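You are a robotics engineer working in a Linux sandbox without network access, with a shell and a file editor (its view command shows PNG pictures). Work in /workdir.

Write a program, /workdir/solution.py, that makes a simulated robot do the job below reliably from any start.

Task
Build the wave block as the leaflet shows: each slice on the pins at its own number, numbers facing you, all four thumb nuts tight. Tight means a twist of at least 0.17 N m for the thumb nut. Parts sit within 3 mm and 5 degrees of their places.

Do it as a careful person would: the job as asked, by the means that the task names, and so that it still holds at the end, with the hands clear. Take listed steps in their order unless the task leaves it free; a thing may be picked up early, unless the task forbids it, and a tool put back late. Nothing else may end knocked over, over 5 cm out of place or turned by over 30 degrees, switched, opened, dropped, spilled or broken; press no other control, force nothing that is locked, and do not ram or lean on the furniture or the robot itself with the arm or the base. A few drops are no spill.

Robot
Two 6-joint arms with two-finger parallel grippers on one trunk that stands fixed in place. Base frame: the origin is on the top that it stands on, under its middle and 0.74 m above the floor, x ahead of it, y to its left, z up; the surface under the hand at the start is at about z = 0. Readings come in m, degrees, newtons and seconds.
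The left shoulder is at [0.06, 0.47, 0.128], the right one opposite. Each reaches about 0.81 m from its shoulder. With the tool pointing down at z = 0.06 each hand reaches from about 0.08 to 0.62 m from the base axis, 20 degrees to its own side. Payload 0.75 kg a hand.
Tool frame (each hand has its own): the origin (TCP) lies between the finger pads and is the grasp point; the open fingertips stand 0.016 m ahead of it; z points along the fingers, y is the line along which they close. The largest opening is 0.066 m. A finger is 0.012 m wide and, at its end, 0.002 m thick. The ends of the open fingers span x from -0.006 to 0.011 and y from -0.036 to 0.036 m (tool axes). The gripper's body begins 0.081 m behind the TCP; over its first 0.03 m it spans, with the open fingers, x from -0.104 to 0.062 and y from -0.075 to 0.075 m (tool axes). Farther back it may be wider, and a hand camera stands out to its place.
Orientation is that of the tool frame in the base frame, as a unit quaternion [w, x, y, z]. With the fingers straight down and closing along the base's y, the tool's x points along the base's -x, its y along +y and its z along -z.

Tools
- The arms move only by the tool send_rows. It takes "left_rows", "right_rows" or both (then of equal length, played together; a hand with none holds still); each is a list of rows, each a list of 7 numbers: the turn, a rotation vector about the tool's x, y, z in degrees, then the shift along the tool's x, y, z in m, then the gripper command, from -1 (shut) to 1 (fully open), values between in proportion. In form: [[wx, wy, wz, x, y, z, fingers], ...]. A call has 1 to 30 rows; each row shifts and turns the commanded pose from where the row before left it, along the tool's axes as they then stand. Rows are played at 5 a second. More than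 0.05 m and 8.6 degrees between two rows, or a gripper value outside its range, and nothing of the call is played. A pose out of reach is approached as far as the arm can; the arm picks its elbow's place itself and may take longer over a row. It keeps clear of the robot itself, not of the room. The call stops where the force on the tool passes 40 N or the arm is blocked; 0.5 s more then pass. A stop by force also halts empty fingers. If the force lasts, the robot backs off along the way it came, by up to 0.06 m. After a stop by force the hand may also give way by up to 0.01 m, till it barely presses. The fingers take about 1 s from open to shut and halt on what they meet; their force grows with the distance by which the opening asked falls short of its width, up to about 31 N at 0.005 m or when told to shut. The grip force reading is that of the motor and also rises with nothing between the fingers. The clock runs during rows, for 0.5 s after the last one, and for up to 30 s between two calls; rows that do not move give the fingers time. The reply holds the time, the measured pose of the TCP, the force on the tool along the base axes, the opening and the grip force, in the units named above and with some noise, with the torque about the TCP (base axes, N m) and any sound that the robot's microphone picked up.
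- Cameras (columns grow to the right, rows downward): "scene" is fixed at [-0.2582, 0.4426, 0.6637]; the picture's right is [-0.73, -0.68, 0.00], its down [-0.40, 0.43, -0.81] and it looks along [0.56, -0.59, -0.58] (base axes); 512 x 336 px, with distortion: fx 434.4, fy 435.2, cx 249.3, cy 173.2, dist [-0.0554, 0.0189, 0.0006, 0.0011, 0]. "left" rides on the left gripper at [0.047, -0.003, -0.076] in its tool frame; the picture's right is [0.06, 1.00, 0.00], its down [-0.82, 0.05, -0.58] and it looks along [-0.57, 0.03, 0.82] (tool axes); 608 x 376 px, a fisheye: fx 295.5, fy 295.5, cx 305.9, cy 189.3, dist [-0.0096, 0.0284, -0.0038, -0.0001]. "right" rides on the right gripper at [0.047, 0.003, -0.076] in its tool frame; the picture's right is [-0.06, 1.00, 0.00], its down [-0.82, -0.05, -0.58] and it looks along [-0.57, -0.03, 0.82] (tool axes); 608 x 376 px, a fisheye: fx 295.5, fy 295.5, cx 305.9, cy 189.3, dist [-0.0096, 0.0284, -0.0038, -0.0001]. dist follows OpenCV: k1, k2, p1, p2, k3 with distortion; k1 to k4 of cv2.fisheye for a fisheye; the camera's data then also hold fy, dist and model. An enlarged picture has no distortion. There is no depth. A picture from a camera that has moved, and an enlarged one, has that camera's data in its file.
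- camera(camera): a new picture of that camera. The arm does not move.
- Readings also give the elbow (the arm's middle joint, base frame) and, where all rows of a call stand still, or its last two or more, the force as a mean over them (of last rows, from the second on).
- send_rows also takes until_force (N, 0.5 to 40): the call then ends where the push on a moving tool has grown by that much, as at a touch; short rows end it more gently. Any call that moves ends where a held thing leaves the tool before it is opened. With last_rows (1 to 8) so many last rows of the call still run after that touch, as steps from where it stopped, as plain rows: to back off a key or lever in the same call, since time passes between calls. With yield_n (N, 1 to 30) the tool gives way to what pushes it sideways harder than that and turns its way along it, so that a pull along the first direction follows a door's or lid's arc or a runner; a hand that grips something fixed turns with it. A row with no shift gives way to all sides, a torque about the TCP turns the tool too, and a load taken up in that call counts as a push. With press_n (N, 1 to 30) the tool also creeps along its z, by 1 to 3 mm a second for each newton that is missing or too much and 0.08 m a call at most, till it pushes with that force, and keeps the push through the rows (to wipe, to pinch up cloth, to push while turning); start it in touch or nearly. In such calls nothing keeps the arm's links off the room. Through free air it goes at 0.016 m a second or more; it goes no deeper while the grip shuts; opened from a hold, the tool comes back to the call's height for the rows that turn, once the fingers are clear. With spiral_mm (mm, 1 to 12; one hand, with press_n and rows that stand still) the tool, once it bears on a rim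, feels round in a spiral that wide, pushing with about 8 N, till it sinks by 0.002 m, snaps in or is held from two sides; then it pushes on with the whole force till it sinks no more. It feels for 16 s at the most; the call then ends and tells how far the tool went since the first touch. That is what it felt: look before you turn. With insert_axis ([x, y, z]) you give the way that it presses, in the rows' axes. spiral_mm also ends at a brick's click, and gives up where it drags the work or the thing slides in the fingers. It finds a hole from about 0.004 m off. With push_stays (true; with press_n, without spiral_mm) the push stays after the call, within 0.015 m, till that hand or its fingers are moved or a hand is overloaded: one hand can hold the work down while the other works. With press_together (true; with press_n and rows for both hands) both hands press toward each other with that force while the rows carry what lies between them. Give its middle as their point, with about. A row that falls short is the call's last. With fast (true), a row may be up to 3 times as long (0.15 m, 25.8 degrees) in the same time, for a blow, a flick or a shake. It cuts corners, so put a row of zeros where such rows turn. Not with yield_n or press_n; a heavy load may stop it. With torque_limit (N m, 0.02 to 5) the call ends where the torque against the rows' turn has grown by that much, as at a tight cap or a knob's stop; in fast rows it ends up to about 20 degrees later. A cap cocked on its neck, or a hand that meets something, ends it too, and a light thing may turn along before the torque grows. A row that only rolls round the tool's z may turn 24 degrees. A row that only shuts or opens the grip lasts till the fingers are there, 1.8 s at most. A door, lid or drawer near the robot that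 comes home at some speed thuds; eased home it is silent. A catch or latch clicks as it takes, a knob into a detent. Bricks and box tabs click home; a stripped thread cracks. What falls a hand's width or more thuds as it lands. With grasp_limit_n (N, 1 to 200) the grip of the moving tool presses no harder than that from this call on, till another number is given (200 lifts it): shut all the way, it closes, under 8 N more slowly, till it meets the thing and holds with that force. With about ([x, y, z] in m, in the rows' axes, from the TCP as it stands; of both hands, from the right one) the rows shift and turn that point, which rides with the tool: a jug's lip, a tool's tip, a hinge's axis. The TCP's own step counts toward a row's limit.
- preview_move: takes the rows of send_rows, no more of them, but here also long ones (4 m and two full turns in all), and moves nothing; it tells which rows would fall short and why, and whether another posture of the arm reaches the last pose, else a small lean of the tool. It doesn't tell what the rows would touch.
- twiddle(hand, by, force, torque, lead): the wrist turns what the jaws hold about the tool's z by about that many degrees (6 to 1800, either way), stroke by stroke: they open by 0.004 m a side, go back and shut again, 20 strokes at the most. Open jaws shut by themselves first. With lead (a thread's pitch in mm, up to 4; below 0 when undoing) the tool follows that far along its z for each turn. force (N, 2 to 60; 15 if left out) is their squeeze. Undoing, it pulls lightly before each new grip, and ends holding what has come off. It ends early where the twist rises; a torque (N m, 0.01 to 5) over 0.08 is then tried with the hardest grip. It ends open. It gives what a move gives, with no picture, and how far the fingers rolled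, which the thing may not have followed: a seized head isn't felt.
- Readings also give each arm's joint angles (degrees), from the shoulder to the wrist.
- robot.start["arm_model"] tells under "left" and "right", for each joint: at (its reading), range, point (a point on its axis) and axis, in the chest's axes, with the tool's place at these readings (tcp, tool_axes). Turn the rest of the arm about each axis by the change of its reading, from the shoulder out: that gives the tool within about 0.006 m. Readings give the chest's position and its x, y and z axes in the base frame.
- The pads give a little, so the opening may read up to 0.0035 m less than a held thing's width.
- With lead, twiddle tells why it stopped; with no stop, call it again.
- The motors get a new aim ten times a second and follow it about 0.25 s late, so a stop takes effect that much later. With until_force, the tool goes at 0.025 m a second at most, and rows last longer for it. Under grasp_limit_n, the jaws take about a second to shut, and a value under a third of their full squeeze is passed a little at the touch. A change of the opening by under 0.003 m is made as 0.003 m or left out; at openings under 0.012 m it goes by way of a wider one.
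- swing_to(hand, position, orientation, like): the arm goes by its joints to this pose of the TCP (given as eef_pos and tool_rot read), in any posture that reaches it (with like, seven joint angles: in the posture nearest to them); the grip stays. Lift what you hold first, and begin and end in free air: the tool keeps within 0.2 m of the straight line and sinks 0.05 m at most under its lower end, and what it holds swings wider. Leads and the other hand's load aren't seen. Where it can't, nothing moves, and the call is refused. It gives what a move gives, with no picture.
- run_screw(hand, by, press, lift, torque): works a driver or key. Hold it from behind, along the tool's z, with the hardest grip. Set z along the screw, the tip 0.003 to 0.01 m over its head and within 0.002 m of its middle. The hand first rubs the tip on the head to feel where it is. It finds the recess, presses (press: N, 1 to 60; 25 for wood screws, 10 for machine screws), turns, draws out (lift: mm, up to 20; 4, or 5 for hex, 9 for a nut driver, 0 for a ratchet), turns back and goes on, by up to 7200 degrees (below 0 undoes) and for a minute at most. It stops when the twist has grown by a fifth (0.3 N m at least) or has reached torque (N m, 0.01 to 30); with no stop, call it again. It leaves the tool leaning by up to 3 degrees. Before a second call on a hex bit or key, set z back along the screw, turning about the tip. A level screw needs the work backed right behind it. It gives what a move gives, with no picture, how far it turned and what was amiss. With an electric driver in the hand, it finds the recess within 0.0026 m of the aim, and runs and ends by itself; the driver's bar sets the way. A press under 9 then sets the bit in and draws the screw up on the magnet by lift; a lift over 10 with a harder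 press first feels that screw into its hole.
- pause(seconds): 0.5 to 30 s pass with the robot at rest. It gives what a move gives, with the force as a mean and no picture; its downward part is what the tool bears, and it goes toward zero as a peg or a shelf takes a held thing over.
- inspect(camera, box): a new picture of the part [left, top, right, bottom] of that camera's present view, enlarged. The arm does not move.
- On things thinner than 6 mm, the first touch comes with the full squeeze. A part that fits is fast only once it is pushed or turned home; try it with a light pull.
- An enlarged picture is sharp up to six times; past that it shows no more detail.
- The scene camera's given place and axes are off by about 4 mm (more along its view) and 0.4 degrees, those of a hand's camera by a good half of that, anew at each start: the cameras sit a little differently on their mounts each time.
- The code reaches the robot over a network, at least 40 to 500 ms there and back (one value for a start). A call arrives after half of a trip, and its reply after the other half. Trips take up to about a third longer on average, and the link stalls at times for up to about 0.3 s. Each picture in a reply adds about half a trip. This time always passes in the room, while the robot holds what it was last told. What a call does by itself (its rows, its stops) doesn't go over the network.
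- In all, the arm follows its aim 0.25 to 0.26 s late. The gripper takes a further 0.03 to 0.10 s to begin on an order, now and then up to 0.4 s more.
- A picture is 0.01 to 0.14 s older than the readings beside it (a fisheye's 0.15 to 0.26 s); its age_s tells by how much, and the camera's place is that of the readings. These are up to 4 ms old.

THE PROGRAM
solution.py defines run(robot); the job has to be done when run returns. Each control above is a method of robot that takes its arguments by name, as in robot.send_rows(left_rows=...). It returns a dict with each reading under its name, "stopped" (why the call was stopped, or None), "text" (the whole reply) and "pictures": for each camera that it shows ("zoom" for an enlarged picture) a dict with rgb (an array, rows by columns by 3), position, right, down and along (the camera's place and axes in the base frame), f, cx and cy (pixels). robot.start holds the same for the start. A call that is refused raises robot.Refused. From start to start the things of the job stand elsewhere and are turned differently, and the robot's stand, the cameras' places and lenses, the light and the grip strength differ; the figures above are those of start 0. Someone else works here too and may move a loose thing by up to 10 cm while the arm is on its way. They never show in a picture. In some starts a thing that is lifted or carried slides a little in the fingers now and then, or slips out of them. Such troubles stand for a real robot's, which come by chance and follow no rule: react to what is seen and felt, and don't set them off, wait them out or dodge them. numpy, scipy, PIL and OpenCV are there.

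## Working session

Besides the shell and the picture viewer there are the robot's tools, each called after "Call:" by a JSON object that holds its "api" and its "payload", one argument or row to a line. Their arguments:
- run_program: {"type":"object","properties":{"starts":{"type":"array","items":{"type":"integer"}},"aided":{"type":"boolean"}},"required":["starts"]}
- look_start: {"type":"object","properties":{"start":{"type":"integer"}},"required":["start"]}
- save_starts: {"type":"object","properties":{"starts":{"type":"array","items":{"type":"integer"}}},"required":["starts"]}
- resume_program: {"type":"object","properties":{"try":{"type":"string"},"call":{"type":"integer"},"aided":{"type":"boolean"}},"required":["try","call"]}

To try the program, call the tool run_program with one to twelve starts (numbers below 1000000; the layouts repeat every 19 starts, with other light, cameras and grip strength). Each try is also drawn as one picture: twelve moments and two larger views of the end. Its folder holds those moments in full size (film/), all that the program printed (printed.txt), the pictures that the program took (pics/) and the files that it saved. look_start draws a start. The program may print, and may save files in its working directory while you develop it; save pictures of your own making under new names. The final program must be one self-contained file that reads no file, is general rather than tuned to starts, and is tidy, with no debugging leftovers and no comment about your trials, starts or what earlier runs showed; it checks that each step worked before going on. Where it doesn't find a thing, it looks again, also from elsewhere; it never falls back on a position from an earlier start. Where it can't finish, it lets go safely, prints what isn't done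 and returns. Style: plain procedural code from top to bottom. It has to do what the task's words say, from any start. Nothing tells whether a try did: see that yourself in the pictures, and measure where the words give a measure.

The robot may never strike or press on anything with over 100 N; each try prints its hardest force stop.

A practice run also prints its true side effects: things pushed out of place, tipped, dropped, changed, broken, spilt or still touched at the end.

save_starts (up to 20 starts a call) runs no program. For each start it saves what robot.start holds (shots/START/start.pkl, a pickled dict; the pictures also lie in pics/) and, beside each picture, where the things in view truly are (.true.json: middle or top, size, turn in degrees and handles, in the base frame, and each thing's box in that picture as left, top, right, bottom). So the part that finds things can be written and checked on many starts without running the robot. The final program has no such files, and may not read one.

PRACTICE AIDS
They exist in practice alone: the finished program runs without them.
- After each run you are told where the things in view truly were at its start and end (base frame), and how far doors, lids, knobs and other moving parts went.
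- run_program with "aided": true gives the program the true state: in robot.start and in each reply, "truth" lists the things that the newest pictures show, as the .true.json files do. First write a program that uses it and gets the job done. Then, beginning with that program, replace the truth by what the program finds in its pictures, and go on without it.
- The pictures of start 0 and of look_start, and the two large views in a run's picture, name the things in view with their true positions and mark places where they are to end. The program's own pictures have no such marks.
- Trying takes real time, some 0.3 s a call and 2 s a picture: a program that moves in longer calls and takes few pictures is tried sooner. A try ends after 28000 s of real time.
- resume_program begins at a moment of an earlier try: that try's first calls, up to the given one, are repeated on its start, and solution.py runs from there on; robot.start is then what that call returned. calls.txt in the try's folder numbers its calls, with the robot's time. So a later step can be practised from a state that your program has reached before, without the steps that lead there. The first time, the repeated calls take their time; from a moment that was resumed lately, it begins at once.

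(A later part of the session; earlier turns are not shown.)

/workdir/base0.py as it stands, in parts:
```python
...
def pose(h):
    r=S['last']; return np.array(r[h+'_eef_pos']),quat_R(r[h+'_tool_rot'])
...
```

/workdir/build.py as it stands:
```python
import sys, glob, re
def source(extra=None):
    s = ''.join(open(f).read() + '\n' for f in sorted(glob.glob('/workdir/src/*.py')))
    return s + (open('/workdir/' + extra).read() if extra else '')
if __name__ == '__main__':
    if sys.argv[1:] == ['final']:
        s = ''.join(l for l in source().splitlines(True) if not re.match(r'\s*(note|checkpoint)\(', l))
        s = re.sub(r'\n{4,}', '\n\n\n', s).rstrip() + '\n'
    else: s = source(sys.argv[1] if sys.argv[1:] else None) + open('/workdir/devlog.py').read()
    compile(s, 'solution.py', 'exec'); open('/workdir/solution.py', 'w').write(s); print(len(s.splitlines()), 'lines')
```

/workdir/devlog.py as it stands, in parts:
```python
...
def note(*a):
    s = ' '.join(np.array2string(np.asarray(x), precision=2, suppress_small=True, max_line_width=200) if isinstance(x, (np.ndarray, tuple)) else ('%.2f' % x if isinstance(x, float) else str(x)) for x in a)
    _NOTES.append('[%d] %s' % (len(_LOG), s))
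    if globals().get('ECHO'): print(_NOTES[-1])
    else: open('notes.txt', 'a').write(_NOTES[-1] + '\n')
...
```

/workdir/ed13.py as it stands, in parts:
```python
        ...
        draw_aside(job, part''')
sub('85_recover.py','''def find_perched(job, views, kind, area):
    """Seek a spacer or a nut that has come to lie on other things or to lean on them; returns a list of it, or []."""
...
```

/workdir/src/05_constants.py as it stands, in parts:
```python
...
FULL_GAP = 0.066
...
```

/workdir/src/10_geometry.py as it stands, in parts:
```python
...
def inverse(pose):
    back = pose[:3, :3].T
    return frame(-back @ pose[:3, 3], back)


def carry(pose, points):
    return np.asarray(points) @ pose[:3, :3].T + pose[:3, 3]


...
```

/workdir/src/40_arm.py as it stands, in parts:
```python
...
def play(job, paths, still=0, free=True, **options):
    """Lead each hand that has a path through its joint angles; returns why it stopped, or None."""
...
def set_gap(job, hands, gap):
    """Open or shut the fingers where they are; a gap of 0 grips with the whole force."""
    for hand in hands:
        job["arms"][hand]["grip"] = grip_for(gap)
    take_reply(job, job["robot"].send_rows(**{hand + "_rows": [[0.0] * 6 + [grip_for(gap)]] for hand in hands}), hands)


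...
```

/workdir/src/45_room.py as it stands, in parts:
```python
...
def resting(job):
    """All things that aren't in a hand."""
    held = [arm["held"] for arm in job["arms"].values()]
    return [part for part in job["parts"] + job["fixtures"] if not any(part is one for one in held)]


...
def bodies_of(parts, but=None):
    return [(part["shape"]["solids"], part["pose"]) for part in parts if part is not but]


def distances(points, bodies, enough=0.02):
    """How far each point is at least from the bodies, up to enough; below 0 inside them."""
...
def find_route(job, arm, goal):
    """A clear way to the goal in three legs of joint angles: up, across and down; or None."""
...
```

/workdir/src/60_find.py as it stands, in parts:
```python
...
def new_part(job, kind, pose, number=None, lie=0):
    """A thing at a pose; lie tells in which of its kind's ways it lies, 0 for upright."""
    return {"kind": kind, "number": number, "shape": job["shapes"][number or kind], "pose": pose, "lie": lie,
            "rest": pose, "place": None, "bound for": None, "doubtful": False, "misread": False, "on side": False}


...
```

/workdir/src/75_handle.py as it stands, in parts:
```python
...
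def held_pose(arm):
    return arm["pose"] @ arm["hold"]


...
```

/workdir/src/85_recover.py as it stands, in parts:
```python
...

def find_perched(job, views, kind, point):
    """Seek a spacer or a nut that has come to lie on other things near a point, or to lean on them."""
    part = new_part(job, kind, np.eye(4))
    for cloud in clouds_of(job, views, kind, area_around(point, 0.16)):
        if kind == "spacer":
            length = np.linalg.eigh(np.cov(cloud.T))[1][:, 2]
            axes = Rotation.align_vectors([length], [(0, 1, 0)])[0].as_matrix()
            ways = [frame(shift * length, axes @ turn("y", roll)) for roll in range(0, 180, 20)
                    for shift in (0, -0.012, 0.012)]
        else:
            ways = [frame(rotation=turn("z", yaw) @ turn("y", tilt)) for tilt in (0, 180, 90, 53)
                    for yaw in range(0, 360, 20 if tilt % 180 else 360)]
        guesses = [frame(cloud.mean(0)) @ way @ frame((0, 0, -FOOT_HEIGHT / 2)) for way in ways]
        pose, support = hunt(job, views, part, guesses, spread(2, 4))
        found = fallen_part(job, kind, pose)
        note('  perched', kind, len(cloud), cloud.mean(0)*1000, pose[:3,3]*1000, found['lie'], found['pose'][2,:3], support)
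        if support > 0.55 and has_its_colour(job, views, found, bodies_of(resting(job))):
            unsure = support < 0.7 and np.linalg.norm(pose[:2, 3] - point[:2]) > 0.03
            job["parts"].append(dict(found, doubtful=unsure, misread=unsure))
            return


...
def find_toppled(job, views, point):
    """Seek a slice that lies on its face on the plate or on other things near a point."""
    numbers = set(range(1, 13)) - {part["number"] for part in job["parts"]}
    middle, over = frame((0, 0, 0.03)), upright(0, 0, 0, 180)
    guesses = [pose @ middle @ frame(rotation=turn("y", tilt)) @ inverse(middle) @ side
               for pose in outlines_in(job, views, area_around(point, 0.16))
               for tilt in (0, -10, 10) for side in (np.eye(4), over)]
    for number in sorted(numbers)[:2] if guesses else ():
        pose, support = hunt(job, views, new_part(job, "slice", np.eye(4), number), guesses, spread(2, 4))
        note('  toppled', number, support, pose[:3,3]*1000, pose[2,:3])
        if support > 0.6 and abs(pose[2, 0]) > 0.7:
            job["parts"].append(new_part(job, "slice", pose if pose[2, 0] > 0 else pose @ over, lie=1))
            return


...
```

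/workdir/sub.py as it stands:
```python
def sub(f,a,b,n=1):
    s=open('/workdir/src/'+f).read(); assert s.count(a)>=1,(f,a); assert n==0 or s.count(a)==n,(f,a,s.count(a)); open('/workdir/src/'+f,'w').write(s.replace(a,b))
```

Call:
{"api": "resume_program", "payload": {
  "try": "057_start267",
  "call": 70
}}

```text
start 267: the program ran to its end; ended at 539 s after 163 calls; force stops 0; side effects: none; picture: runs/059_start267/film.png
truly, at the start (base frame, m): contour slice middle [0.442, -0.373, 0.036], turned -99.0 degrees; contour slice middle [0.291, 0.213, 0.039], turned -116.0 degrees; contour slice middle [0.56, -0.416, 0.039], turned -88.0 degrees; contour slice middle [0.444, 0.19, 0.038], turned -91.0 degrees; contour slice middle [0.341, -0.34, 0.035], turned 96.0 degrees; contour slice middle [0.3, 0.113, 0.031], turned -83.0 degrees; contour slice middle [0.622, 0.116, 0.028], turned 30.0 degrees; contour slice middle [0.305, -0.436, 0.029], turned -97.0 degrees; contour slice middle [0.413, 0.15, 0.033], turned -90.0 degrees; contour slice middle [0.259, -0.512, 0.038], turned -95.0 degrees; contour slice middle [0.44, 0.094, 0.043], turned -90.0 degrees; contour slice middle [0.227, -0.371, 0.046], turned -97.0 degrees; spacer block middle [0.47, 0.019, 0.008], turned -28.0 degrees; clamp bar middle [0.399, -0.136, 0.008], turned -90.0 degrees; spacer block middle [0.476, -0.217, 0.008], turned 8.0 degrees; clamp bar middle [0.347, -0.102, 0.008], turned -87.0 degrees
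truly, at the end (base frame, m): contour slice middle [0.275, -0.04, 0.05], turned -90.0 degrees; contour slice middle [0.275, -0.059, 0.053], turned -90.0 degrees; contour slice middle [0.56, -0.416, 0.039], turned -88.0 degrees; contour slice middle [0.444, 0.19, 0.038], turned -91.0 degrees; contour slice middle [0.341, -0.34, 0.035], turned 96.0 degrees; contour slice middle [0.3, 0.113, 0.031], turned -83.0 degrees; contour slice middle [0.622, 0.116, 0.028], turned 30.0 degrees; contour slice middle [0.305, -0.436, 0.029], turned -97.0 degrees; contour slice middle [0.413, 0.15, 0.033], turned -90.0 degrees; contour slice middle [0.259, -0.512, 0.038], turned -95.0 degrees; contour slice middle [0.44, 0.094, 0.043], turned -90.0 degrees; contour slice middle [0.227, -0.371, 0.046], turned -97.0 degrees; spacer block middle [0.47, 0.019, 0.008], turned -28.0 degrees; clamp bar middle [0.399, -0.136, 0.008], turned -90.0 degrees; spacer block middle [0.476, -0.217, 0.008], turned 8.0 degrees; clamp bar middle [0.347, -0.102, 0.008], turned -87.0 degrees
Not done: 10 of the slices not in place; 2 of the spacers not in place; 2 of the bars not in place; 4 of the nuts not in place.
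calls 161 real 306 cpu 68
```

```bash
cd /workdir && cut -c1-210 runs/059_start267/notes.txt | sed -n 1,90p
```

```text
[0] mount left 0.95 [-1.68 -0.25  2.75 -0.13 -0.06 -0.03]
[0] mount right 0.94 [-2.3   0.35 -0.77  0.13 -0.11  0.18]
[55]   leaflet [ 0.52 -0.17] [ 0.53 -0.17] -88.92 0.63
[55] found {'slice': 11, 'spacer': 2, 'bar': 2, 'nut': 4} [9, 9]
[55] checkpoint survey
[55] missing {'slice': 1, 'spacer': 0, 'bar': 0, 'nut': 0} []
[64]   again a bar 0.92 4 [-0.43 -0.67  1.09]
[64]   again a bar 0.94 4 [-0.3   0.4  -0.24]
[64] search_again [ 0.28 -0.1 ] False 4 []
[64]   outlines [(0.82, [276.0, -46.0, 35.0]), (0.61, [276.0, -48.0, 41.0]), (0.6, [276.0, -44.0, 29.0]), (0.43, [318.0, -30.0, 47.0])]
[64]   toppled 1 0.79 [275.77 -44.06  37.53] [-0.98 -0.   -0.19]
[64]   holes [ 0.35 -0.1   0.  ] [(0.81, 28), (0.79, 14), (0.76, 14), (0.0, 6)]
[64]   holes [ 0.4  -0.13 -0.  ] [(0.73, 28), (0.0, 7), (0.0, 0), (0.83, 14)]
[64] checkpoint again
[64] plan a slice [ 0.28 -0.04] cost 7.86 table [ 0.12 -0.05] [('right', 0, 0, 44)]
[67]   refit a bar [ 1.04  1.88 -0.37] -0.09 0.92 75 102
[67]   refit a slice [ 1.05 -0.14 -0.57] 0.10 0.80 110 110
[68]    settle 0 [ 0.58  0.41 -0.86] 0.26
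[70]   refit a slice [ 0.15 -0.08 -0.37] 0.12 0.86 110 110
[70]    settle 0 [-0.01  1.25  1.83] 0.31
[71]    settle 1 [0.09 0.65 1.12] 0.20
[72] gripped a slice right 43.00 44.00 [-0.67 -0.78  0.6   0.12 -0.08  0.22]
[75]   hold [ 1.24 -0.12 -0.97 -0.06  4.11 -0.09] 0.67 94 [0 0 0]
[77] put a slice [-0.04  1.39  3.45] [-1.5 -2.1  7.4]
[78] plan a slice [ 0.12 -0.05] cost 2.05 tip [ 0.14 -0.04] [('right', 37, 0, 44)]
[80]   refit a nut [-1.04  1.04  0.75] 0.10 0.78 76 80
[80]   refit a slice [ 0.7  -0.63  0.44] 0.03 0.82 123 122
[81]    settle 0 [ 0.98 -0.67  1.52] 0.24
[83]   refit a slice [0.19 0.43 0.38] 0.05 0.80 122 122
[83]    settle 0 [ 0.53 -0.57  1.93] 0.33
[84]    settle 1 [-1.39 -0.58 -0.68] 0.39
[85]    settle 2 [-0.95  1.14  0.47] 0.23
[86]    settle 3 [ 0.04 -1.67 -1.07] 0.13
[87] gripped a slice right 43.00 44.00 [-0.04  1.59 -1.27 -0.27  0.02  0.02]
[90]   hold [ 0.01 -0.01 -0.11 -0.26  0.02 -0.08] 0.84 105 [0 0 0]
[92] put a slice [0.12 1.02 1.89] [ 0.7 -0.9  7.2]
[104]   again a nut 0.77 4 [ 0.86 -0.64  0.  ]
[104]   again a slice 0.74 4 [1.08 0.76 0.6 ]
[104] search_again [ 0.14 -0.04] False 4 [('slice 1', 0, [0.141, -0.038], 0.74)]
[104] checkpoint again
[104] plan slice 1 [ 0.14 -0.04] cost 1.33 seat [ 0.28 -0.04] [('right', 0, 0, 44)]
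[106]   refit a nut [0.52 0.8  0.27] 0.05 0.70 63 67
[106]   refit slice 1 [1.15 0.58 0.75] 0.27 0.70 170 169
[106]   number 1 0.89 best 1 0 [0.62 0.89]
[107]    settle 0 [-0.11  1.19  0.49] 0.23
[109]   refit slice 1 [-0.09  0.21  0.65] -0.06 0.78 127 169
[109]    settle 0 [-1.31 -1.87  2.17] 0.45
[110]    settle 1 [-1.1  -0.56 -0.44] 0.23
[111] gripped slice 1 right 43.00 44.00 [-1.38 -0.55 -0.13  0.11 -0.14 -0.02]
[112]    settle 0 [-0.5  -0.59 -0.03] 0.65
[114]   hold [-0.93  0.06 -0.63  0.04 -0.22 -0.07] 0.77 83 [0 0 0]
[114]   plate [-0.44 -1.    0.81  0.08  0.11 -0.02] 0.84 101
[115]   off [ -0.08   0.16 -19.18  -0.08  -0.05  -0.01]
[116]   off [ -0.73  -0.26 -14.38   0.01   0.03   0.  ]
[117]   enter [-4.79  1.7   2.7   2.4 ]
[118]   down [-1.28  1.4   2.1   9.  ]
[119]   hold [ 0.03 -0.04  0.12 -0.07  0.05  0.04] 0.72 67 [0 0 0]
[122]   plate [-0.56 -0.6   0.02  0.03  0.14  0.07] 0.71 293
[122]   seated slice 1 [-0.39 -0.2  -0.62 -0.27  0.63 -0.08] 0.67 143
[122] checkpoint slice0
[122] plan slice 2 [0.29 0.21] cost 7.48 table [0.16 0.  ] [('left', 0, 0, 44)]
[125]   refit slice 6 [ 0.6  -1.74 -0.88] 0.01 0.80 163 192
[125]   refit slice 2 [-0.33 -0.48 -0.06] 0.07 0.71 164 164
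[125]   number 2 0.96 best 2 0 [0.38 0.96]
[126]    settle 0 [ 0.14 -0.41 -3.23] 0.62
[127]    settle 1 [ 0.22 -0.2   2.08] 0.30
[128]    settle 2 [ 0.33 -0.31  0.48] 0.16
[130]   refit slice 2 [0.16 0.01 0.28] 0.01 0.60 126 164
[130]    settle 0 [-0.53  0.39  3.1 ] 0.27
[131]    settle 1 [-0.05 -0.81  0.59] 0.28
[132] gripped slice 2 left 43.00 44.00 [ 0.89 -0.03  0.09  0.29 -0.21 -0.13]
[134]   hold [-0.18 -0.19 -0.06 -0.12  0.08  0.25] 0.65 104 [0 0 0]
[136] put slice 2 [-0.25 -1.92  0.38] [ 0.  -3.2 10.6]
[137] plan slice 2 [ 0.16 -0.  ] cost 2.99 seat [ 0.28 -0.06] [('right', -12, 0, 44)]
[140]   refit a nut [-1.92 -0.2   0.23] 0.01 0.71 72 83
[140]   refit slice 2 [-1.68  1.98  0.28] -0.27 0.78 180 179
[140]   number 2 0.68 best 2 0 [0.24 0.68]
[141]    settle 0 [ 1.37  2.47 -0.29] 0.28
[142]    settle 1 [ 1.35  0.78 -0.22] 0.09
[144]   refit slice 2 [-0.2  -0.1   0.94] -0.20 0.69 154 179
[144]    settle 0 [-1.49  0.06  0.73] 0.33
[145]    settle 1 [-0.8  -0.56 -0.49] 0.20
[146] gripped slice 2 right 43.00 44.00 [-0.66 -0.74 -1.48  0.09 -0.07 -0.12]
[147]    settle 0 [ 2.51 -1.95 -2.63] 0.20
[148]    settle 1 [ 0.69 -0.95 -2.44] 0.25
[149]    settle 2 [-0.42  0.75 -0.02] 0.07
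[151]   hold [-0.02 -0.06  0.08 -0.29 -0.07  0.3 ] 0.72 109 [0 0 0]
[151]   plate [-0.75 -1.09  0.7  -0.01  0.13  0.01] 0.78 90
[152]   off [ -4.19  -0.7  -19.78   0.11  -0.17   0.05]
[153]   off [ -3.82   0.2  -15.87   0.2   -0.09   0.04]
```

```bash
cd /workdir && python3 - <<'E'
from sub import sub
sub('85_recover.py','''        note('  toppled', number, support, pose[:3,3]*1000, pose[2,:3])
        if support > 0.6 and abs(pose[2, 0]) > 0.7:
            job["parts"].append(new_part(job, "slice", pose if pose[2, 0] > 0 else pose @ over, lie=1))
            return
''','''        skin = carry(pose, job["shapes"][number]["skin"])
        beneath = min(skin[:, 2].min() - 0.003, distances(skin - [0, 0, 0.003], bodies_of(resting(job))).min())
        note('  toppled', number, support, pose[:3,3]*1000, pose[2,:3], beneath*1000)
        if support > 0.62 and beneath < 0.002 and abs(pose[2, 0]) > 0.6:
            add_found(job, new_part(job, "slice", pose if pose[2, 0] > 0 else pose @ over, lie=1), support, point)
            return
''')
sub('85_recover.py','''            unsure = support < 0.7 and np.linalg.norm(pose[:2, 3] - point[:2]) > 0.03
            job["parts"].append(dict(found, doubtful=unsure, misread=unsure))
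            return
''','''            add_found(job, found, support, point)
            return
''')
sub('85_recover.py','''def find_perched(job, views, kind, point):''','''def add_found(job, part, support, point):
    """Take note of a part; one that was seen badly and away from the point looked at is to be looked at again."""
    unsure = support < 0.7 and np.linalg.norm(part["pose"][:2, 3] - point[:2]) > 0.03
    job["parts"].append(dict(part, doubtful=unsure, misread=unsure))


def find_perched(job, views, kind, point):''')
E
cat > x22.py <<'E'
_carry_to=carry_to; _INJ={}
def carry_to(job, hands, goal, careful):
    """practice only: the hand opens somewhere on its way"""
    arm=job['arms'][hands[0]]; part=arm['held']
    rng=np.random.default_rng(int(abs(job['plate'][0,3]*1e7)))
    chosen=[int(rng.integers(1,5)),int(rng.integers(5,9)),int(rng.integers(9,13))]
    key=part['number']
    if careful and key in chosen and key not in _INJ:
        route=find_route(job, arm, goal@inverse(arm['hold']))
        if route:
            _INJ[key]=1
            rng=np.random.default_rng(int(abs(job['plate'][0,3]*1e7))+key)
            path=route[0]+route[1]+route[2]; k=len(path)-int(rng.integers(0,max(1,min(len(route[2])+3,len(path)-1))))
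            stop=play(job,{hands[0]:path[:k]},still=1)
            if stop: return stop
            note('INJECT slip',key,hands[0],k,len(path),held_pose(arm)[:3,3]*1000,carry(inverse(job['plate']),held_pose(arm)[:3,3])*1000)
            set_gap(job,hands,min(arm['grasp']['width']+0.008,FULL_GAP)); set_gap(job,hands,0.0)
            return 'slipped'
    return _carry_to(job,hands,goal,careful)
_install=install
def install(job,kind,index):
    return _install(job,kind,index) if kind=='slice' else False
_look_around=look_around; _LOOKS=[0]
def look_around(job, point):
    _LOOKS[0]+=1
    if _LOOKS[0]>16: raise RuntimeError('too many looks')
    return _look_around(job, point)
E
python3 build.py x22.py
```

```text
2893 lines
```

Call:
{"api": "run_program", "payload": {
  "starts": [265,266,267,268,269,270,273,275]
}}

```text
start 265: the program ran to its end; ended at 1168 s after 562 calls; force stops 0; side effects: none; picture: runs/060_start265/film.png
truly, at the start (base frame, m): contour slice middle [0.292, -0.428, 0.036], turned -83.0 degrees; contour slice middle [0.31, 0.234, 0.039], turned -94.0 degrees; contour slice middle [0.48, -0.509, 0.039], turned -107.0 degrees; contour slice middle [0.504, 0.133, 0.038], turned -114.0 degrees; contour slice middle [0.456, -0.362, 0.035], turned 107.0 degrees; contour slice middle [0.35, 0.127, 0.031], turned -75.0 degrees; contour slice middle [0.367, 0.181, 0.028], turned -77.0 degrees; contour slice middle [0.363, -0.476, 0.029], turned -91.0 degrees; contour slice middle [0.191, 0.156, 0.033], turned -90.0 degrees; contour slice middle [0.267, -0.505, 0.038], turned -109.0 degrees; contour slice middle [0.441, 0.078, 0.043], turned -95.0 degrees; contour slice middle [0.349, -0.372, 0.046], turned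 -92.0 degrees; spacer block middle [0.471, -0.025, 0.008], turned 142.0 degrees; clamp bar middle [0.338, -0.108, 0.008], turned -88.0 degrees; spacer block middle [0.46, -0.251, 0.008], turned 153.0 degrees; clamp bar middle [0.395, -0.152, 0.008], turned -86.0 degrees
truly, at the end (base frame, m): contour slice middle [0.275, -0.04, 0.05], turned -90.0 degrees; contour slice middle [0.275, -0.059, 0.053], turned -90.0 degrees; contour slice middle [0.275, -0.078, 0.053], turned -90.0 degrees; contour slice middle [0.275, -0.097, 0.052], turned -90.0 degrees; contour slice middle [0.275, -0.116, 0.049], turned -90.0 degrees; contour slice middle [0.275, -0.135, 0.045], turned -90.0 degrees; contour slice middle [0.275, -0.155, 0.042], turned -90.0 degrees; contour slice middle [0.275, -0.174, 0.043], turned -90.0 degrees; contour slice middle [0.275, -0.192, 0.047], turned -90.0 degrees; contour slice middle [0.275, -0.211, 0.052], turned -90.0 degrees; contour slice middle [0.275, -0.23, 0.057], turned -90.0 degrees; contour slice middle [0.275, -0.249, 0.06], turned -90.0 degrees; spacer block middle [0.471, -0.025, 0.008], turned 142.0 degrees; clamp bar middle [0.338, -0.108, 0.008], turned -88.0 degrees; spacer block middle [0.46, -0.251, 0.008], turned 153.0 degrees; clamp bar middle [0.395, -0.152, 0.008], turned -86.0 degrees
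Not done: 2 of the spacers not in place; 2 of the bars not in place; 4 of the nuts not in place.
calls 562 real 1191 cpu 184

start 266: the program ran to its end; ended at 1208 s after 623 calls; force stops 0; side effects: none; picture: runs/060_start266/film.png
truly, at the start (base frame, m): contour slice middle [0.249, -0.432, 0.036], turned -83.0 degrees; contour slice middle [0.174, 0.072, 0.039], turned -68.0 degrees; contour slice middle [0.448, -0.496, 0.039], turned -101.0 degrees; contour slice middle [0.372, 0.139, 0.038], turned -89.0 degrees; contour slice middle [0.355, -0.42, 0.035], turned -177.0 degrees; contour slice middle [0.287, 0.071, 0.031], turned 53.0 degrees; contour slice middle [0.451, 0.197, 0.028], turned 111.0 degrees; contour slice middle [0.476, -0.426, 0.029], turned -53.0 degrees; contour slice middle [0.277, 0.174, 0.033], turned -96.0 degrees; contour slice middle [0.275, -0.478, 0.038], turned -93.0 degrees; contour slice middle [0.417, 0.103, 0.043], turned -89.0 degrees; contour slice middle [0.272, -0.385, 0.046], turned -93.0 degrees; spacer block middle [0.403, -0.056, 0.008], turned -176.0 degrees; clamp bar middle [0.315, -0.178, 0.008], turned -84.0 degrees; spacer block middle [0.409, -0.319, 0.008], turned -6.0 degrees; clamp bar middle [0.366, -0.149, 0.008], turned -89.0 degrees
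truly, at the end (base frame, m): contour slice middle [0.225, -0.04, 0.05], turned -90.0 degrees; contour slice middle [0.225, -0.059, 0.053], turned -90.0 degrees; contour slice middle [0.225, -0.078, 0.053], turned -90.0 degrees; contour slice middle [0.225, -0.097, 0.052], turned -90.0 degrees; contour slice middle [0.225, -0.116, 0.049], turned -90.0 degrees; contour slice middle [0.225, -0.135, 0.045], turned -90.0 degrees; contour slice middle [0.225, -0.154, 0.042], turned -90.0 degrees; contour slice middle [0.225, -0.174, 0.043], turned -90.0 degrees; contour slice middle [0.225, -0.192, 0.047], turned -90.0 degrees; contour slice middle [0.225, -0.211, 0.052], turned -90.0 degrees; contour slice middle [0.225, -0.23, 0.057], turned -90.0 degrees; contour slice middle [0.225, -0.249, 0.06], turned -90.0 degrees; spacer block middle [0.403, -0.056, 0.008], turned -176.0 degrees; clamp bar middle [0.315, -0.178, 0.008], turned -84.0 degrees; spacer block middle [0.409, -0.319, 0.008], turned -6.0 degrees; clamp bar middle [0.366, -0.149, 0.008], turned -89.0 degrees
Not done: 2 of the spacers not in place; 2 of the bars not in place; 4 of the nuts not in place.
calls 623 real 1310 cpu 208

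start 267: the program ran to its end; ended at 1178 s after 546 calls; force stops 0; side effects: none; picture: runs/060_start267/film.png
truly, at the start (base frame, m): contour slice middle [0.442, -0.373, 0.036], turned -99.0 degrees; contour slice middle [0.291, 0.213, 0.039], turned -116.0 degrees; contour slice middle [0.56, -0.416, 0.039], turned -88.0 degrees; contour slice middle [0.444, 0.19, 0.038], turned -91.0 degrees; contour slice middle [0.341, -0.34, 0.035], turned 96.0 degrees; contour slice middle [0.3, 0.113, 0.031], turned -83.0 degrees; contour slice middle [0.622, 0.116, 0.028], turned 30.0 degrees; contour slice middle [0.305, -0.436, 0.029], turned -97.0 degrees; contour slice middle [0.413, 0.15, 0.033], turned -90.0 degrees; contour slice middle [0.259, -0.512, 0.038], turned -95.0 degrees; contour slice middle [0.44, 0.094, 0.043], turned -90.0 degrees; contour slice middle [0.227, -0.371, 0.046], turned -97.0 degrees; spacer block middle [0.47, 0.019, 0.008], turned -28.0 degrees; clamp bar middle [0.399, -0.136, 0.008], turned -90.0 degrees; spacer block middle [0.476, -0.217, 0.008], turned 8.0 degrees; clamp bar middle [0.347, -0.102, 0.008], turned -87.0 degrees
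truly, at the end (base frame, m): contour slice middle [0.275, -0.04, 0.05], turned -90.0 degrees; contour slice middle [0.275, -0.059, 0.053], turned -90.0 degrees; contour slice middle [0.275, -0.078, 0.053], turned -90.0 degrees; contour slice middle [0.275, -0.097, 0.052], turned -90.0 degrees; contour slice middle [0.275, -0.116, 0.049], turned -90.0 degrees; contour slice middle [0.275, -0.135, 0.045], turned -90.0 degrees; contour slice middle [0.275, -0.154, 0.042], turned -90.0 degrees; contour slice middle [0.275, -0.173, 0.043], turned -90.0 degrees; contour slice middle [0.275, -0.192, 0.047], turned -90.0 degrees; contour slice middle [0.275, -0.211, 0.052], turned -90.0 degrees; contour slice middle [0.275, -0.23, 0.057], turned -90.0 degrees; contour slice middle [0.275, -0.249, 0.06], turned -90.0 degrees; spacer block middle [0.47, 0.019, 0.008], turned -28.0 degrees; clamp bar middle [0.399, -0.136, 0.008], turned -90.0 degrees; spacer block middle [0.476, -0.217, 0.008], turned 8.0 degrees; clamp bar middle [0.347, -0.102, 0.008], turned -87.0 degrees
Not done: 2 of the spacers not in place; 2 of the bars not in place; 4 of the nuts not in place.
calls 546 real 1057 cpu 136

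start 268: the program ran to its end; ended at 1243 s after 575 calls; force stops 0; side effects: none; picture: runs/060_start268/film.png
truly, at the start (base frame, m): contour slice middle [0.327, -0.443, 0.036], turned -124.0 degrees; contour slice middle [0.262, 0.236, 0.039], turned -89.0 degrees; contour slice middle [0.466, -0.471, 0.039], turned -95.0 degrees; contour slice middle [0.507, 0.151, 0.038], turned -104.0 degrees; contour slice middle [0.446, -0.35, 0.035], turned -87.0 degrees; contour slice middle [0.227, 0.096, 0.031], turned -108.0 degrees; contour slice middle [0.381, 0.259, 0.028], turned -88.0 degrees; contour slice middle [0.429, -0.428, 0.029], turned -99.0 degrees; contour slice middle [0.254, 0.165, 0.033], turned -120.0 degrees; contour slice middle [0.25, -0.368, 0.038], turned -85.0 degrees; contour slice middle [0.464, 0.104, 0.043], turned -84.0 degrees; contour slice middle [0.35, -0.348, 0.046], turned -104.0 degrees; spacer block middle [0.471, 0.001, 0.008], turned 3.0 degrees; clamp bar middle [0.368, -0.129, 0.008], turned -89.0 degrees; spacer block middle [0.474, -0.258, 0.008], turned 0.0 degrees; clamp bar middle [0.415, -0.133, 0.008], turned -85.0 degrees
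truly, at the end (base frame, m): contour slice middle [0.275, -0.04, 0.05], turned -90.0 degrees; contour slice middle [0.275, -0.059, 0.053], turned -90.0 degrees; contour slice middle [0.275, -0.078, 0.053], turned -90.0 degrees; contour slice middle [0.275, -0.097, 0.052], turned -90.0 degrees; contour slice middle [0.275, -0.116, 0.049], turned -90.0 degrees; contour slice middle [0.275, -0.135, 0.045], turned -90.0 degrees; contour slice middle [0.275, -0.154, 0.042], turned -90.0 degrees; contour slice middle [0.275, -0.173, 0.043], turned -90.0 degrees; contour slice middle [0.275, -0.192, 0.047], turned -90.0 degrees; contour slice middle [0.275, -0.211, 0.052], turned -90.0 degrees; contour slice middle [0.275, -0.23, 0.057], turned -90.0 degrees; contour slice middle [0.275, -0.249, 0.06], turned -90.0 degrees; spacer block middle [0.471, 0.001, 0.008], turned 3.0 degrees; clamp bar middle [0.368, -0.129, 0.008], turned -89.0 degrees; spacer block middle [0.474, -0.258, 0.008], turned 0.0 degrees; clamp bar middle [0.415, -0.133, 0.008], turned -85.0 degrees
Not done: 2 of the spacers not in place; 2 of the bars not in place; 4 of the nuts not in place.
calls 575 real 1227 cpu 183

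start 269: the program ran to its end; ended at 1125 s after 522 calls; force stops 0; side effects: none; picture: runs/060_start269/film.png
truly, at the start (base frame, m): contour slice middle [0.234, -0.349, 0.036], turned -108.0 degrees; contour slice middle [0.26, 0.197, 0.039], turned -100.0 degrees; contour slice middle [0.43, -0.48, 0.039], turned -110.0 degrees; contour slice middle [0.42, 0.153, 0.038], turned -93.0 degrees; contour slice middle [0.333, -0.448, 0.035], turned -77.0 degrees; contour slice middle [0.334, 0.061, 0.031], turned -84.0 degrees; contour slice middle [0.538, 0.162, 0.028], turned -121.0 degrees; contour slice middle [0.427, -0.409, 0.029], turned -119.0 degrees; contour slice middle [0.214, 0.092, 0.033], turned -69.0 degrees; contour slice middle [0.234, -0.512, 0.038], turned -87.0 degrees; contour slice middle [0.466, 0.082, 0.043], turned -54.0 degrees; contour slice middle [0.226, -0.424, 0.046], turned -116.0 degrees; spacer block middle [0.473, -0.061, 0.008], turned -14.0 degrees; clamp bar middle [0.353, -0.132, 0.008], turned -93.0 degrees; spacer block middle [0.466, -0.211, 0.008], turned 164.0 degrees; clamp bar middle [0.407, -0.134, 0.008], turned -86.0 degrees
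truly, at the end (base frame, m): contour slice middle [0.275, -0.04, 0.05], turned -90.0 degrees; contour slice middle [0.275, -0.06, 0.053], turned -90.0 degrees; contour slice middle [0.275, -0.078, 0.053], turned -90.0 degrees; contour slice middle [0.275, -0.097, 0.052], turned -90.0 degrees; contour slice middle [0.275, -0.116, 0.049], turned -90.0 degrees; contour slice middle [0.275, -0.135, 0.045], turned -90.0 degrees; contour slice middle [0.275, -0.154, 0.042], turned -90.0 degrees; contour slice middle [0.275, -0.173, 0.043], turned -90.0 degrees; contour slice middle [0.275, -0.192, 0.047], turned -90.0 degrees; contour slice middle [0.275, -0.211, 0.052], turned -90.0 degrees; contour slice middle [0.275, -0.23, 0.057], turned -90.0 degrees; contour slice middle [0.275, -0.249, 0.06], turned -90.0 degrees; spacer block middle [0.473, -0.061, 0.008], turned -14.0 degrees; clamp bar middle [0.353, -0.132, 0.008], turned -93.0 degrees; spacer block middle [0.473, -0.213, 0.008], turned 174.0 degrees; clamp bar middle [0.406, -0.134, 0.008], turned -86.0 degrees
Not done: 2 of the spacers not in place; 2 of the bars not in place; 4 of the nuts not in place.
calls 522 real 1158 cpu 178

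start 270: the program ran to its end; ended at 1289 s after 582 calls; force stops 0; side effects: none; picture: runs/060_start270/film.png
truly, at the start (base frame, m): contour slice middle [0.293, -0.4, 0.036], turned -74.0 degrees; contour slice middle [0.349, 0.225, 0.039], turned -106.0 degrees; contour slice middle [0.507, -0.481, 0.039], turned -96.0 degrees; contour slice middle [0.445, 0.139, 0.038], turned -109.0 degrees; contour slice middle [0.49, -0.362, 0.035], turned -2.0 degrees; contour slice middle [0.323, 0.135, 0.031], turned -67.0 degrees; contour slice middle [0.54, 0.177, 0.028], turned -154.0 degrees; contour slice middle [0.382, -0.495, 0.029], turned -98.0 degrees; contour slice middle [0.22, 0.066, 0.033], turned -59.0 degrees; contour slice middle [0.248, -0.506, 0.038], turned -75.0 degrees; contour slice middle [0.448, 0.047, 0.043], turned -87.0 degrees; contour slice middle [0.4, -0.378, 0.046], turned -114.0 degrees; spacer block middle [0.472, -0.137, 0.008], turned -10.0 degrees; clamp bar middle [0.374, -0.169, 0.008], turned -87.0 degrees; spacer block middle [0.477, -0.253, 0.008], turned 0.0 degrees; clamp bar middle [0.427, -0.156, 0.008], turned -91.0 degrees
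truly, at the end (base frame, m): contour slice middle [0.275, -0.04, 0.05], turned -90.0 degrees; contour slice middle [0.275, -0.059, 0.053], turned -90.0 degrees; contour slice middle [0.275, -0.078, 0.053], turned -90.0 degrees; contour slice middle [0.275, -0.097, 0.052], turned -90.0 degrees; contour slice middle [0.275, -0.116, 0.049], turned -90.0 degrees; contour slice middle [0.275, -0.135, 0.045], turned -90.0 degrees; contour slice middle [0.275, -0.154, 0.042], turned -90.0 degrees; contour slice middle [0.275, -0.173, 0.043], turned -90.0 degrees; contour slice middle [0.275, -0.192, 0.047], turned -90.0 degrees; contour slice middle [0.275, -0.211, 0.052], turned -90.0 degrees; contour slice middle [0.275, -0.23, 0.057], turned -90.0 degrees; contour slice middle [0.275, -0.249, 0.06], turned -90.0 degrees; spacer block middle [0.472, -0.137, 0.008], turned -10.0 degrees; clamp bar middle [0.374, -0.169, 0.008], turned -87.0 degrees; spacer block middle [0.477, -0.253, 0.008], turned 0.0 degrees; clamp bar middle [0.427, -0.156, 0.008], turned -91.0 degrees
Not done: 2 of the spacers not in place; 2 of the bars not in place; 4 of the nuts not in place.
calls 582 real 1320 cpu 231

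start 273: the program ran to its end; ended at 1511 s after 619 calls; force stops 0; side effects: none; picture: runs/060_start273/film.png
truly, at the start (base frame, m): contour slice middle [0.318, -0.494, 0.036], turned -102.0 degrees; contour slice middle [0.206, 0.164, 0.039], turned -91.0 degrees; contour slice middle [0.423, -0.536, 0.039], turned -76.0 degrees; contour slice middle [0.505, 0.093, 0.038], turned -92.0 degrees; contour slice middle [0.428, -0.379, 0.035], turned 95.0 degrees; contour slice middle [0.319, 0.04, 0.031], turned -120.0 degrees; contour slice middle [0.369, 0.129, 0.028], turned -123.0 degrees; contour slice middle [0.503, -0.474, 0.029], turned 82.0 degrees; contour slice middle [0.212, 0.018, 0.033], turned -93.0 degrees; contour slice middle [0.258, -0.552, 0.038], turned -98.0 degrees; contour slice middle [0.466, 0.027, 0.043], turned -76.0 degrees; contour slice middle [0.323, -0.44, 0.046], turned -97.0 degrees; spacer block middle [0.471, -0.078, 0.008], turned 12.0 degrees; clamp bar middle [0.358, -0.167, 0.008], turned -87.0 degrees; spacer block middle [0.467, -0.194, 0.008], turned 8.0 degrees; clamp bar middle [0.4, -0.159, 0.008], turned -89.0 degrees
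truly, at the end (base frame, m): contour slice middle [0.275, -0.09, 0.05], turned -90.0 degrees; contour slice middle [0.275, -0.109, 0.053], turned -90.0 degrees; contour slice middle [0.275, -0.128, 0.053], turned -90.0 degrees; contour slice middle [0.275, -0.147, 0.052], turned -90.0 degrees; contour slice middle [0.275, -0.166, 0.049], turned -90.0 degrees; contour slice middle [0.275, -0.185, 0.045], turned -90.0 degrees; contour slice middle [0.275, -0.204, 0.042], turned -90.0 degrees; contour slice middle [0.275, -0.223, 0.043], turned -90.0 degrees; contour slice middle [0.275, -0.242, 0.047], turned -90.0 degrees; contour slice middle [0.275, -0.261, 0.052], turned -90.0 degrees; contour slice middle [0.275, -0.281, 0.057], turned -90.0 degrees; contour slice middle [0.275, -0.299, 0.06], turned -90.0 degrees; spacer block middle [0.471, -0.078, 0.008], turned 12.0 degrees; clamp bar middle [0.358, -0.167, 0.008], turned -87.0 degrees; spacer block middle [0.467, -0.194, 0.008], turned 8.0 degrees; clamp bar middle [0.4, -0.159, 0.008], turned -89.0 degrees
Not done: 2 of the spacers not in place; 2 of the bars not in place; 4 of the nuts not in place.
calls 619 real 1994 cpu 605

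start 275: the program ran to its end; ended at 1455 s after 494 calls; force stops 0; side effects: none; picture: runs/060_start275/film.png
truly, at the start (base frame, m): contour slice middle [0.277, -0.45, 0.036], turned -91.0 degrees; contour slice middle [0.242, 0.239, 0.039], turned -109.0 degrees; contour slice middle [0.487, -0.503, 0.039], turned -82.0 degrees; contour slice middle [0.48, 0.127, 0.038], turned -80.0 degrees; contour slice middle [0.429, -0.381, 0.035], turned -92.0 degrees; contour slice middle [0.388, 0.049, 0.031], turned -2.0 degrees; contour slice middle [0.471, 0.243, 0.028], turned -39.0 degrees; contour slice middle [0.584, -0.432, 0.029], turned 81.0 degrees; contour slice middle [0.231, 0.093, 0.033], turned -104.0 degrees; contour slice middle [0.435, -0.428, 0.038], turned -101.0 degrees; contour slice middle [0.466, 0.068, 0.043], turned -107.0 degrees; contour slice middle [0.31, -0.384, 0.046], turned -95.0 degrees; spacer block middle [0.475, -0.073, 0.008], turned -7.0 degrees; clamp bar middle [0.346, -0.184, 0.008], turned -85.0 degrees; spacer block middle [0.451, -0.262, 0.008], turned 170.0 degrees; clamp bar middle [0.407, -0.186, 0.008], turned -89.0 degrees
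truly, at the end (base frame, m): contour slice middle [0.275, -0.04, 0.05], turned -90.0 degrees; contour slice middle [0.275, -0.059, 0.053], turned -90.0 degrees; contour slice middle [0.275, -0.078, 0.053], turned -90.0 degrees; contour slice middle [0.275, -0.097, 0.052], turned -90.0 degrees; contour slice middle [0.275, -0.116, 0.049], turned -90.0 degrees; contour slice middle [0.275, -0.135, 0.045], turned -90.0 degrees; contour slice middle [0.275, -0.155, 0.042], turned -90.0 degrees; contour slice middle [0.24, -0.179, 0.045], turned -115.0 degrees; contour slice middle [0.231, 0.093, 0.033], turned -104.0 degrees; contour slice middle [0.435, -0.428, 0.038], turned -101.0 degrees; contour slice middle [0.466, 0.068, 0.043], turned -107.0 degrees; contour slice middle [0.31, -0.384, 0.046], turned -95.0 degrees; spacer block middle [0.475, -0.073, 0.008], turned -7.0 degrees; clamp bar middle [0.117, -0.104, 0.008], turned -110.0 degrees; spacer block middle [0.451, -0.262, 0.008], turned 170.0 degrees; clamp bar middle [0.407, -0.186, 0.008], turned -89.0 degrees
, line 2887, in run
    try: _run(_Spy(robot))
         ~~~~^^^^^^^^^^^^^
  File "solution.py", line 2800, in run
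    build(job)
    ~~~~~^^^^^
  File "solution.py", line 2771, in build
    if not install(job, kind, index):
           ~~~~~~~^^^^^^^^^^^^^^^^^^
  File "solution.py", line 2828, in install
    return _install(job,kind,index) if kind=='slice' else False
           ~~~~~~~~^^^^^^^^^^^^^^^^
  File "solution.py", line 2751, in install
    find_missing(job, [kind], job["plate"][:2, 3])
    ~~~~~~~~~~~~^^^^^^^^^^^^^^^^^^^^^^^^^^^^^^^^^^
  File "solution.py", line 2591, in find_missing
    search_again(job, point, look_around(job, point))
                             ~~~~~~~~~~~^^^^^^^^^^^^
  File "solution.py", line 2832, in look_around
    if _LOOKS[0]>16: raise RuntimeError('too many looks')
                     ^^^^^^^^^^^^^^^^^^^^^^^^^^^^^^^^^^^^
RuntimeError: too many looks

calls 494 real 1716 cpu 576
```

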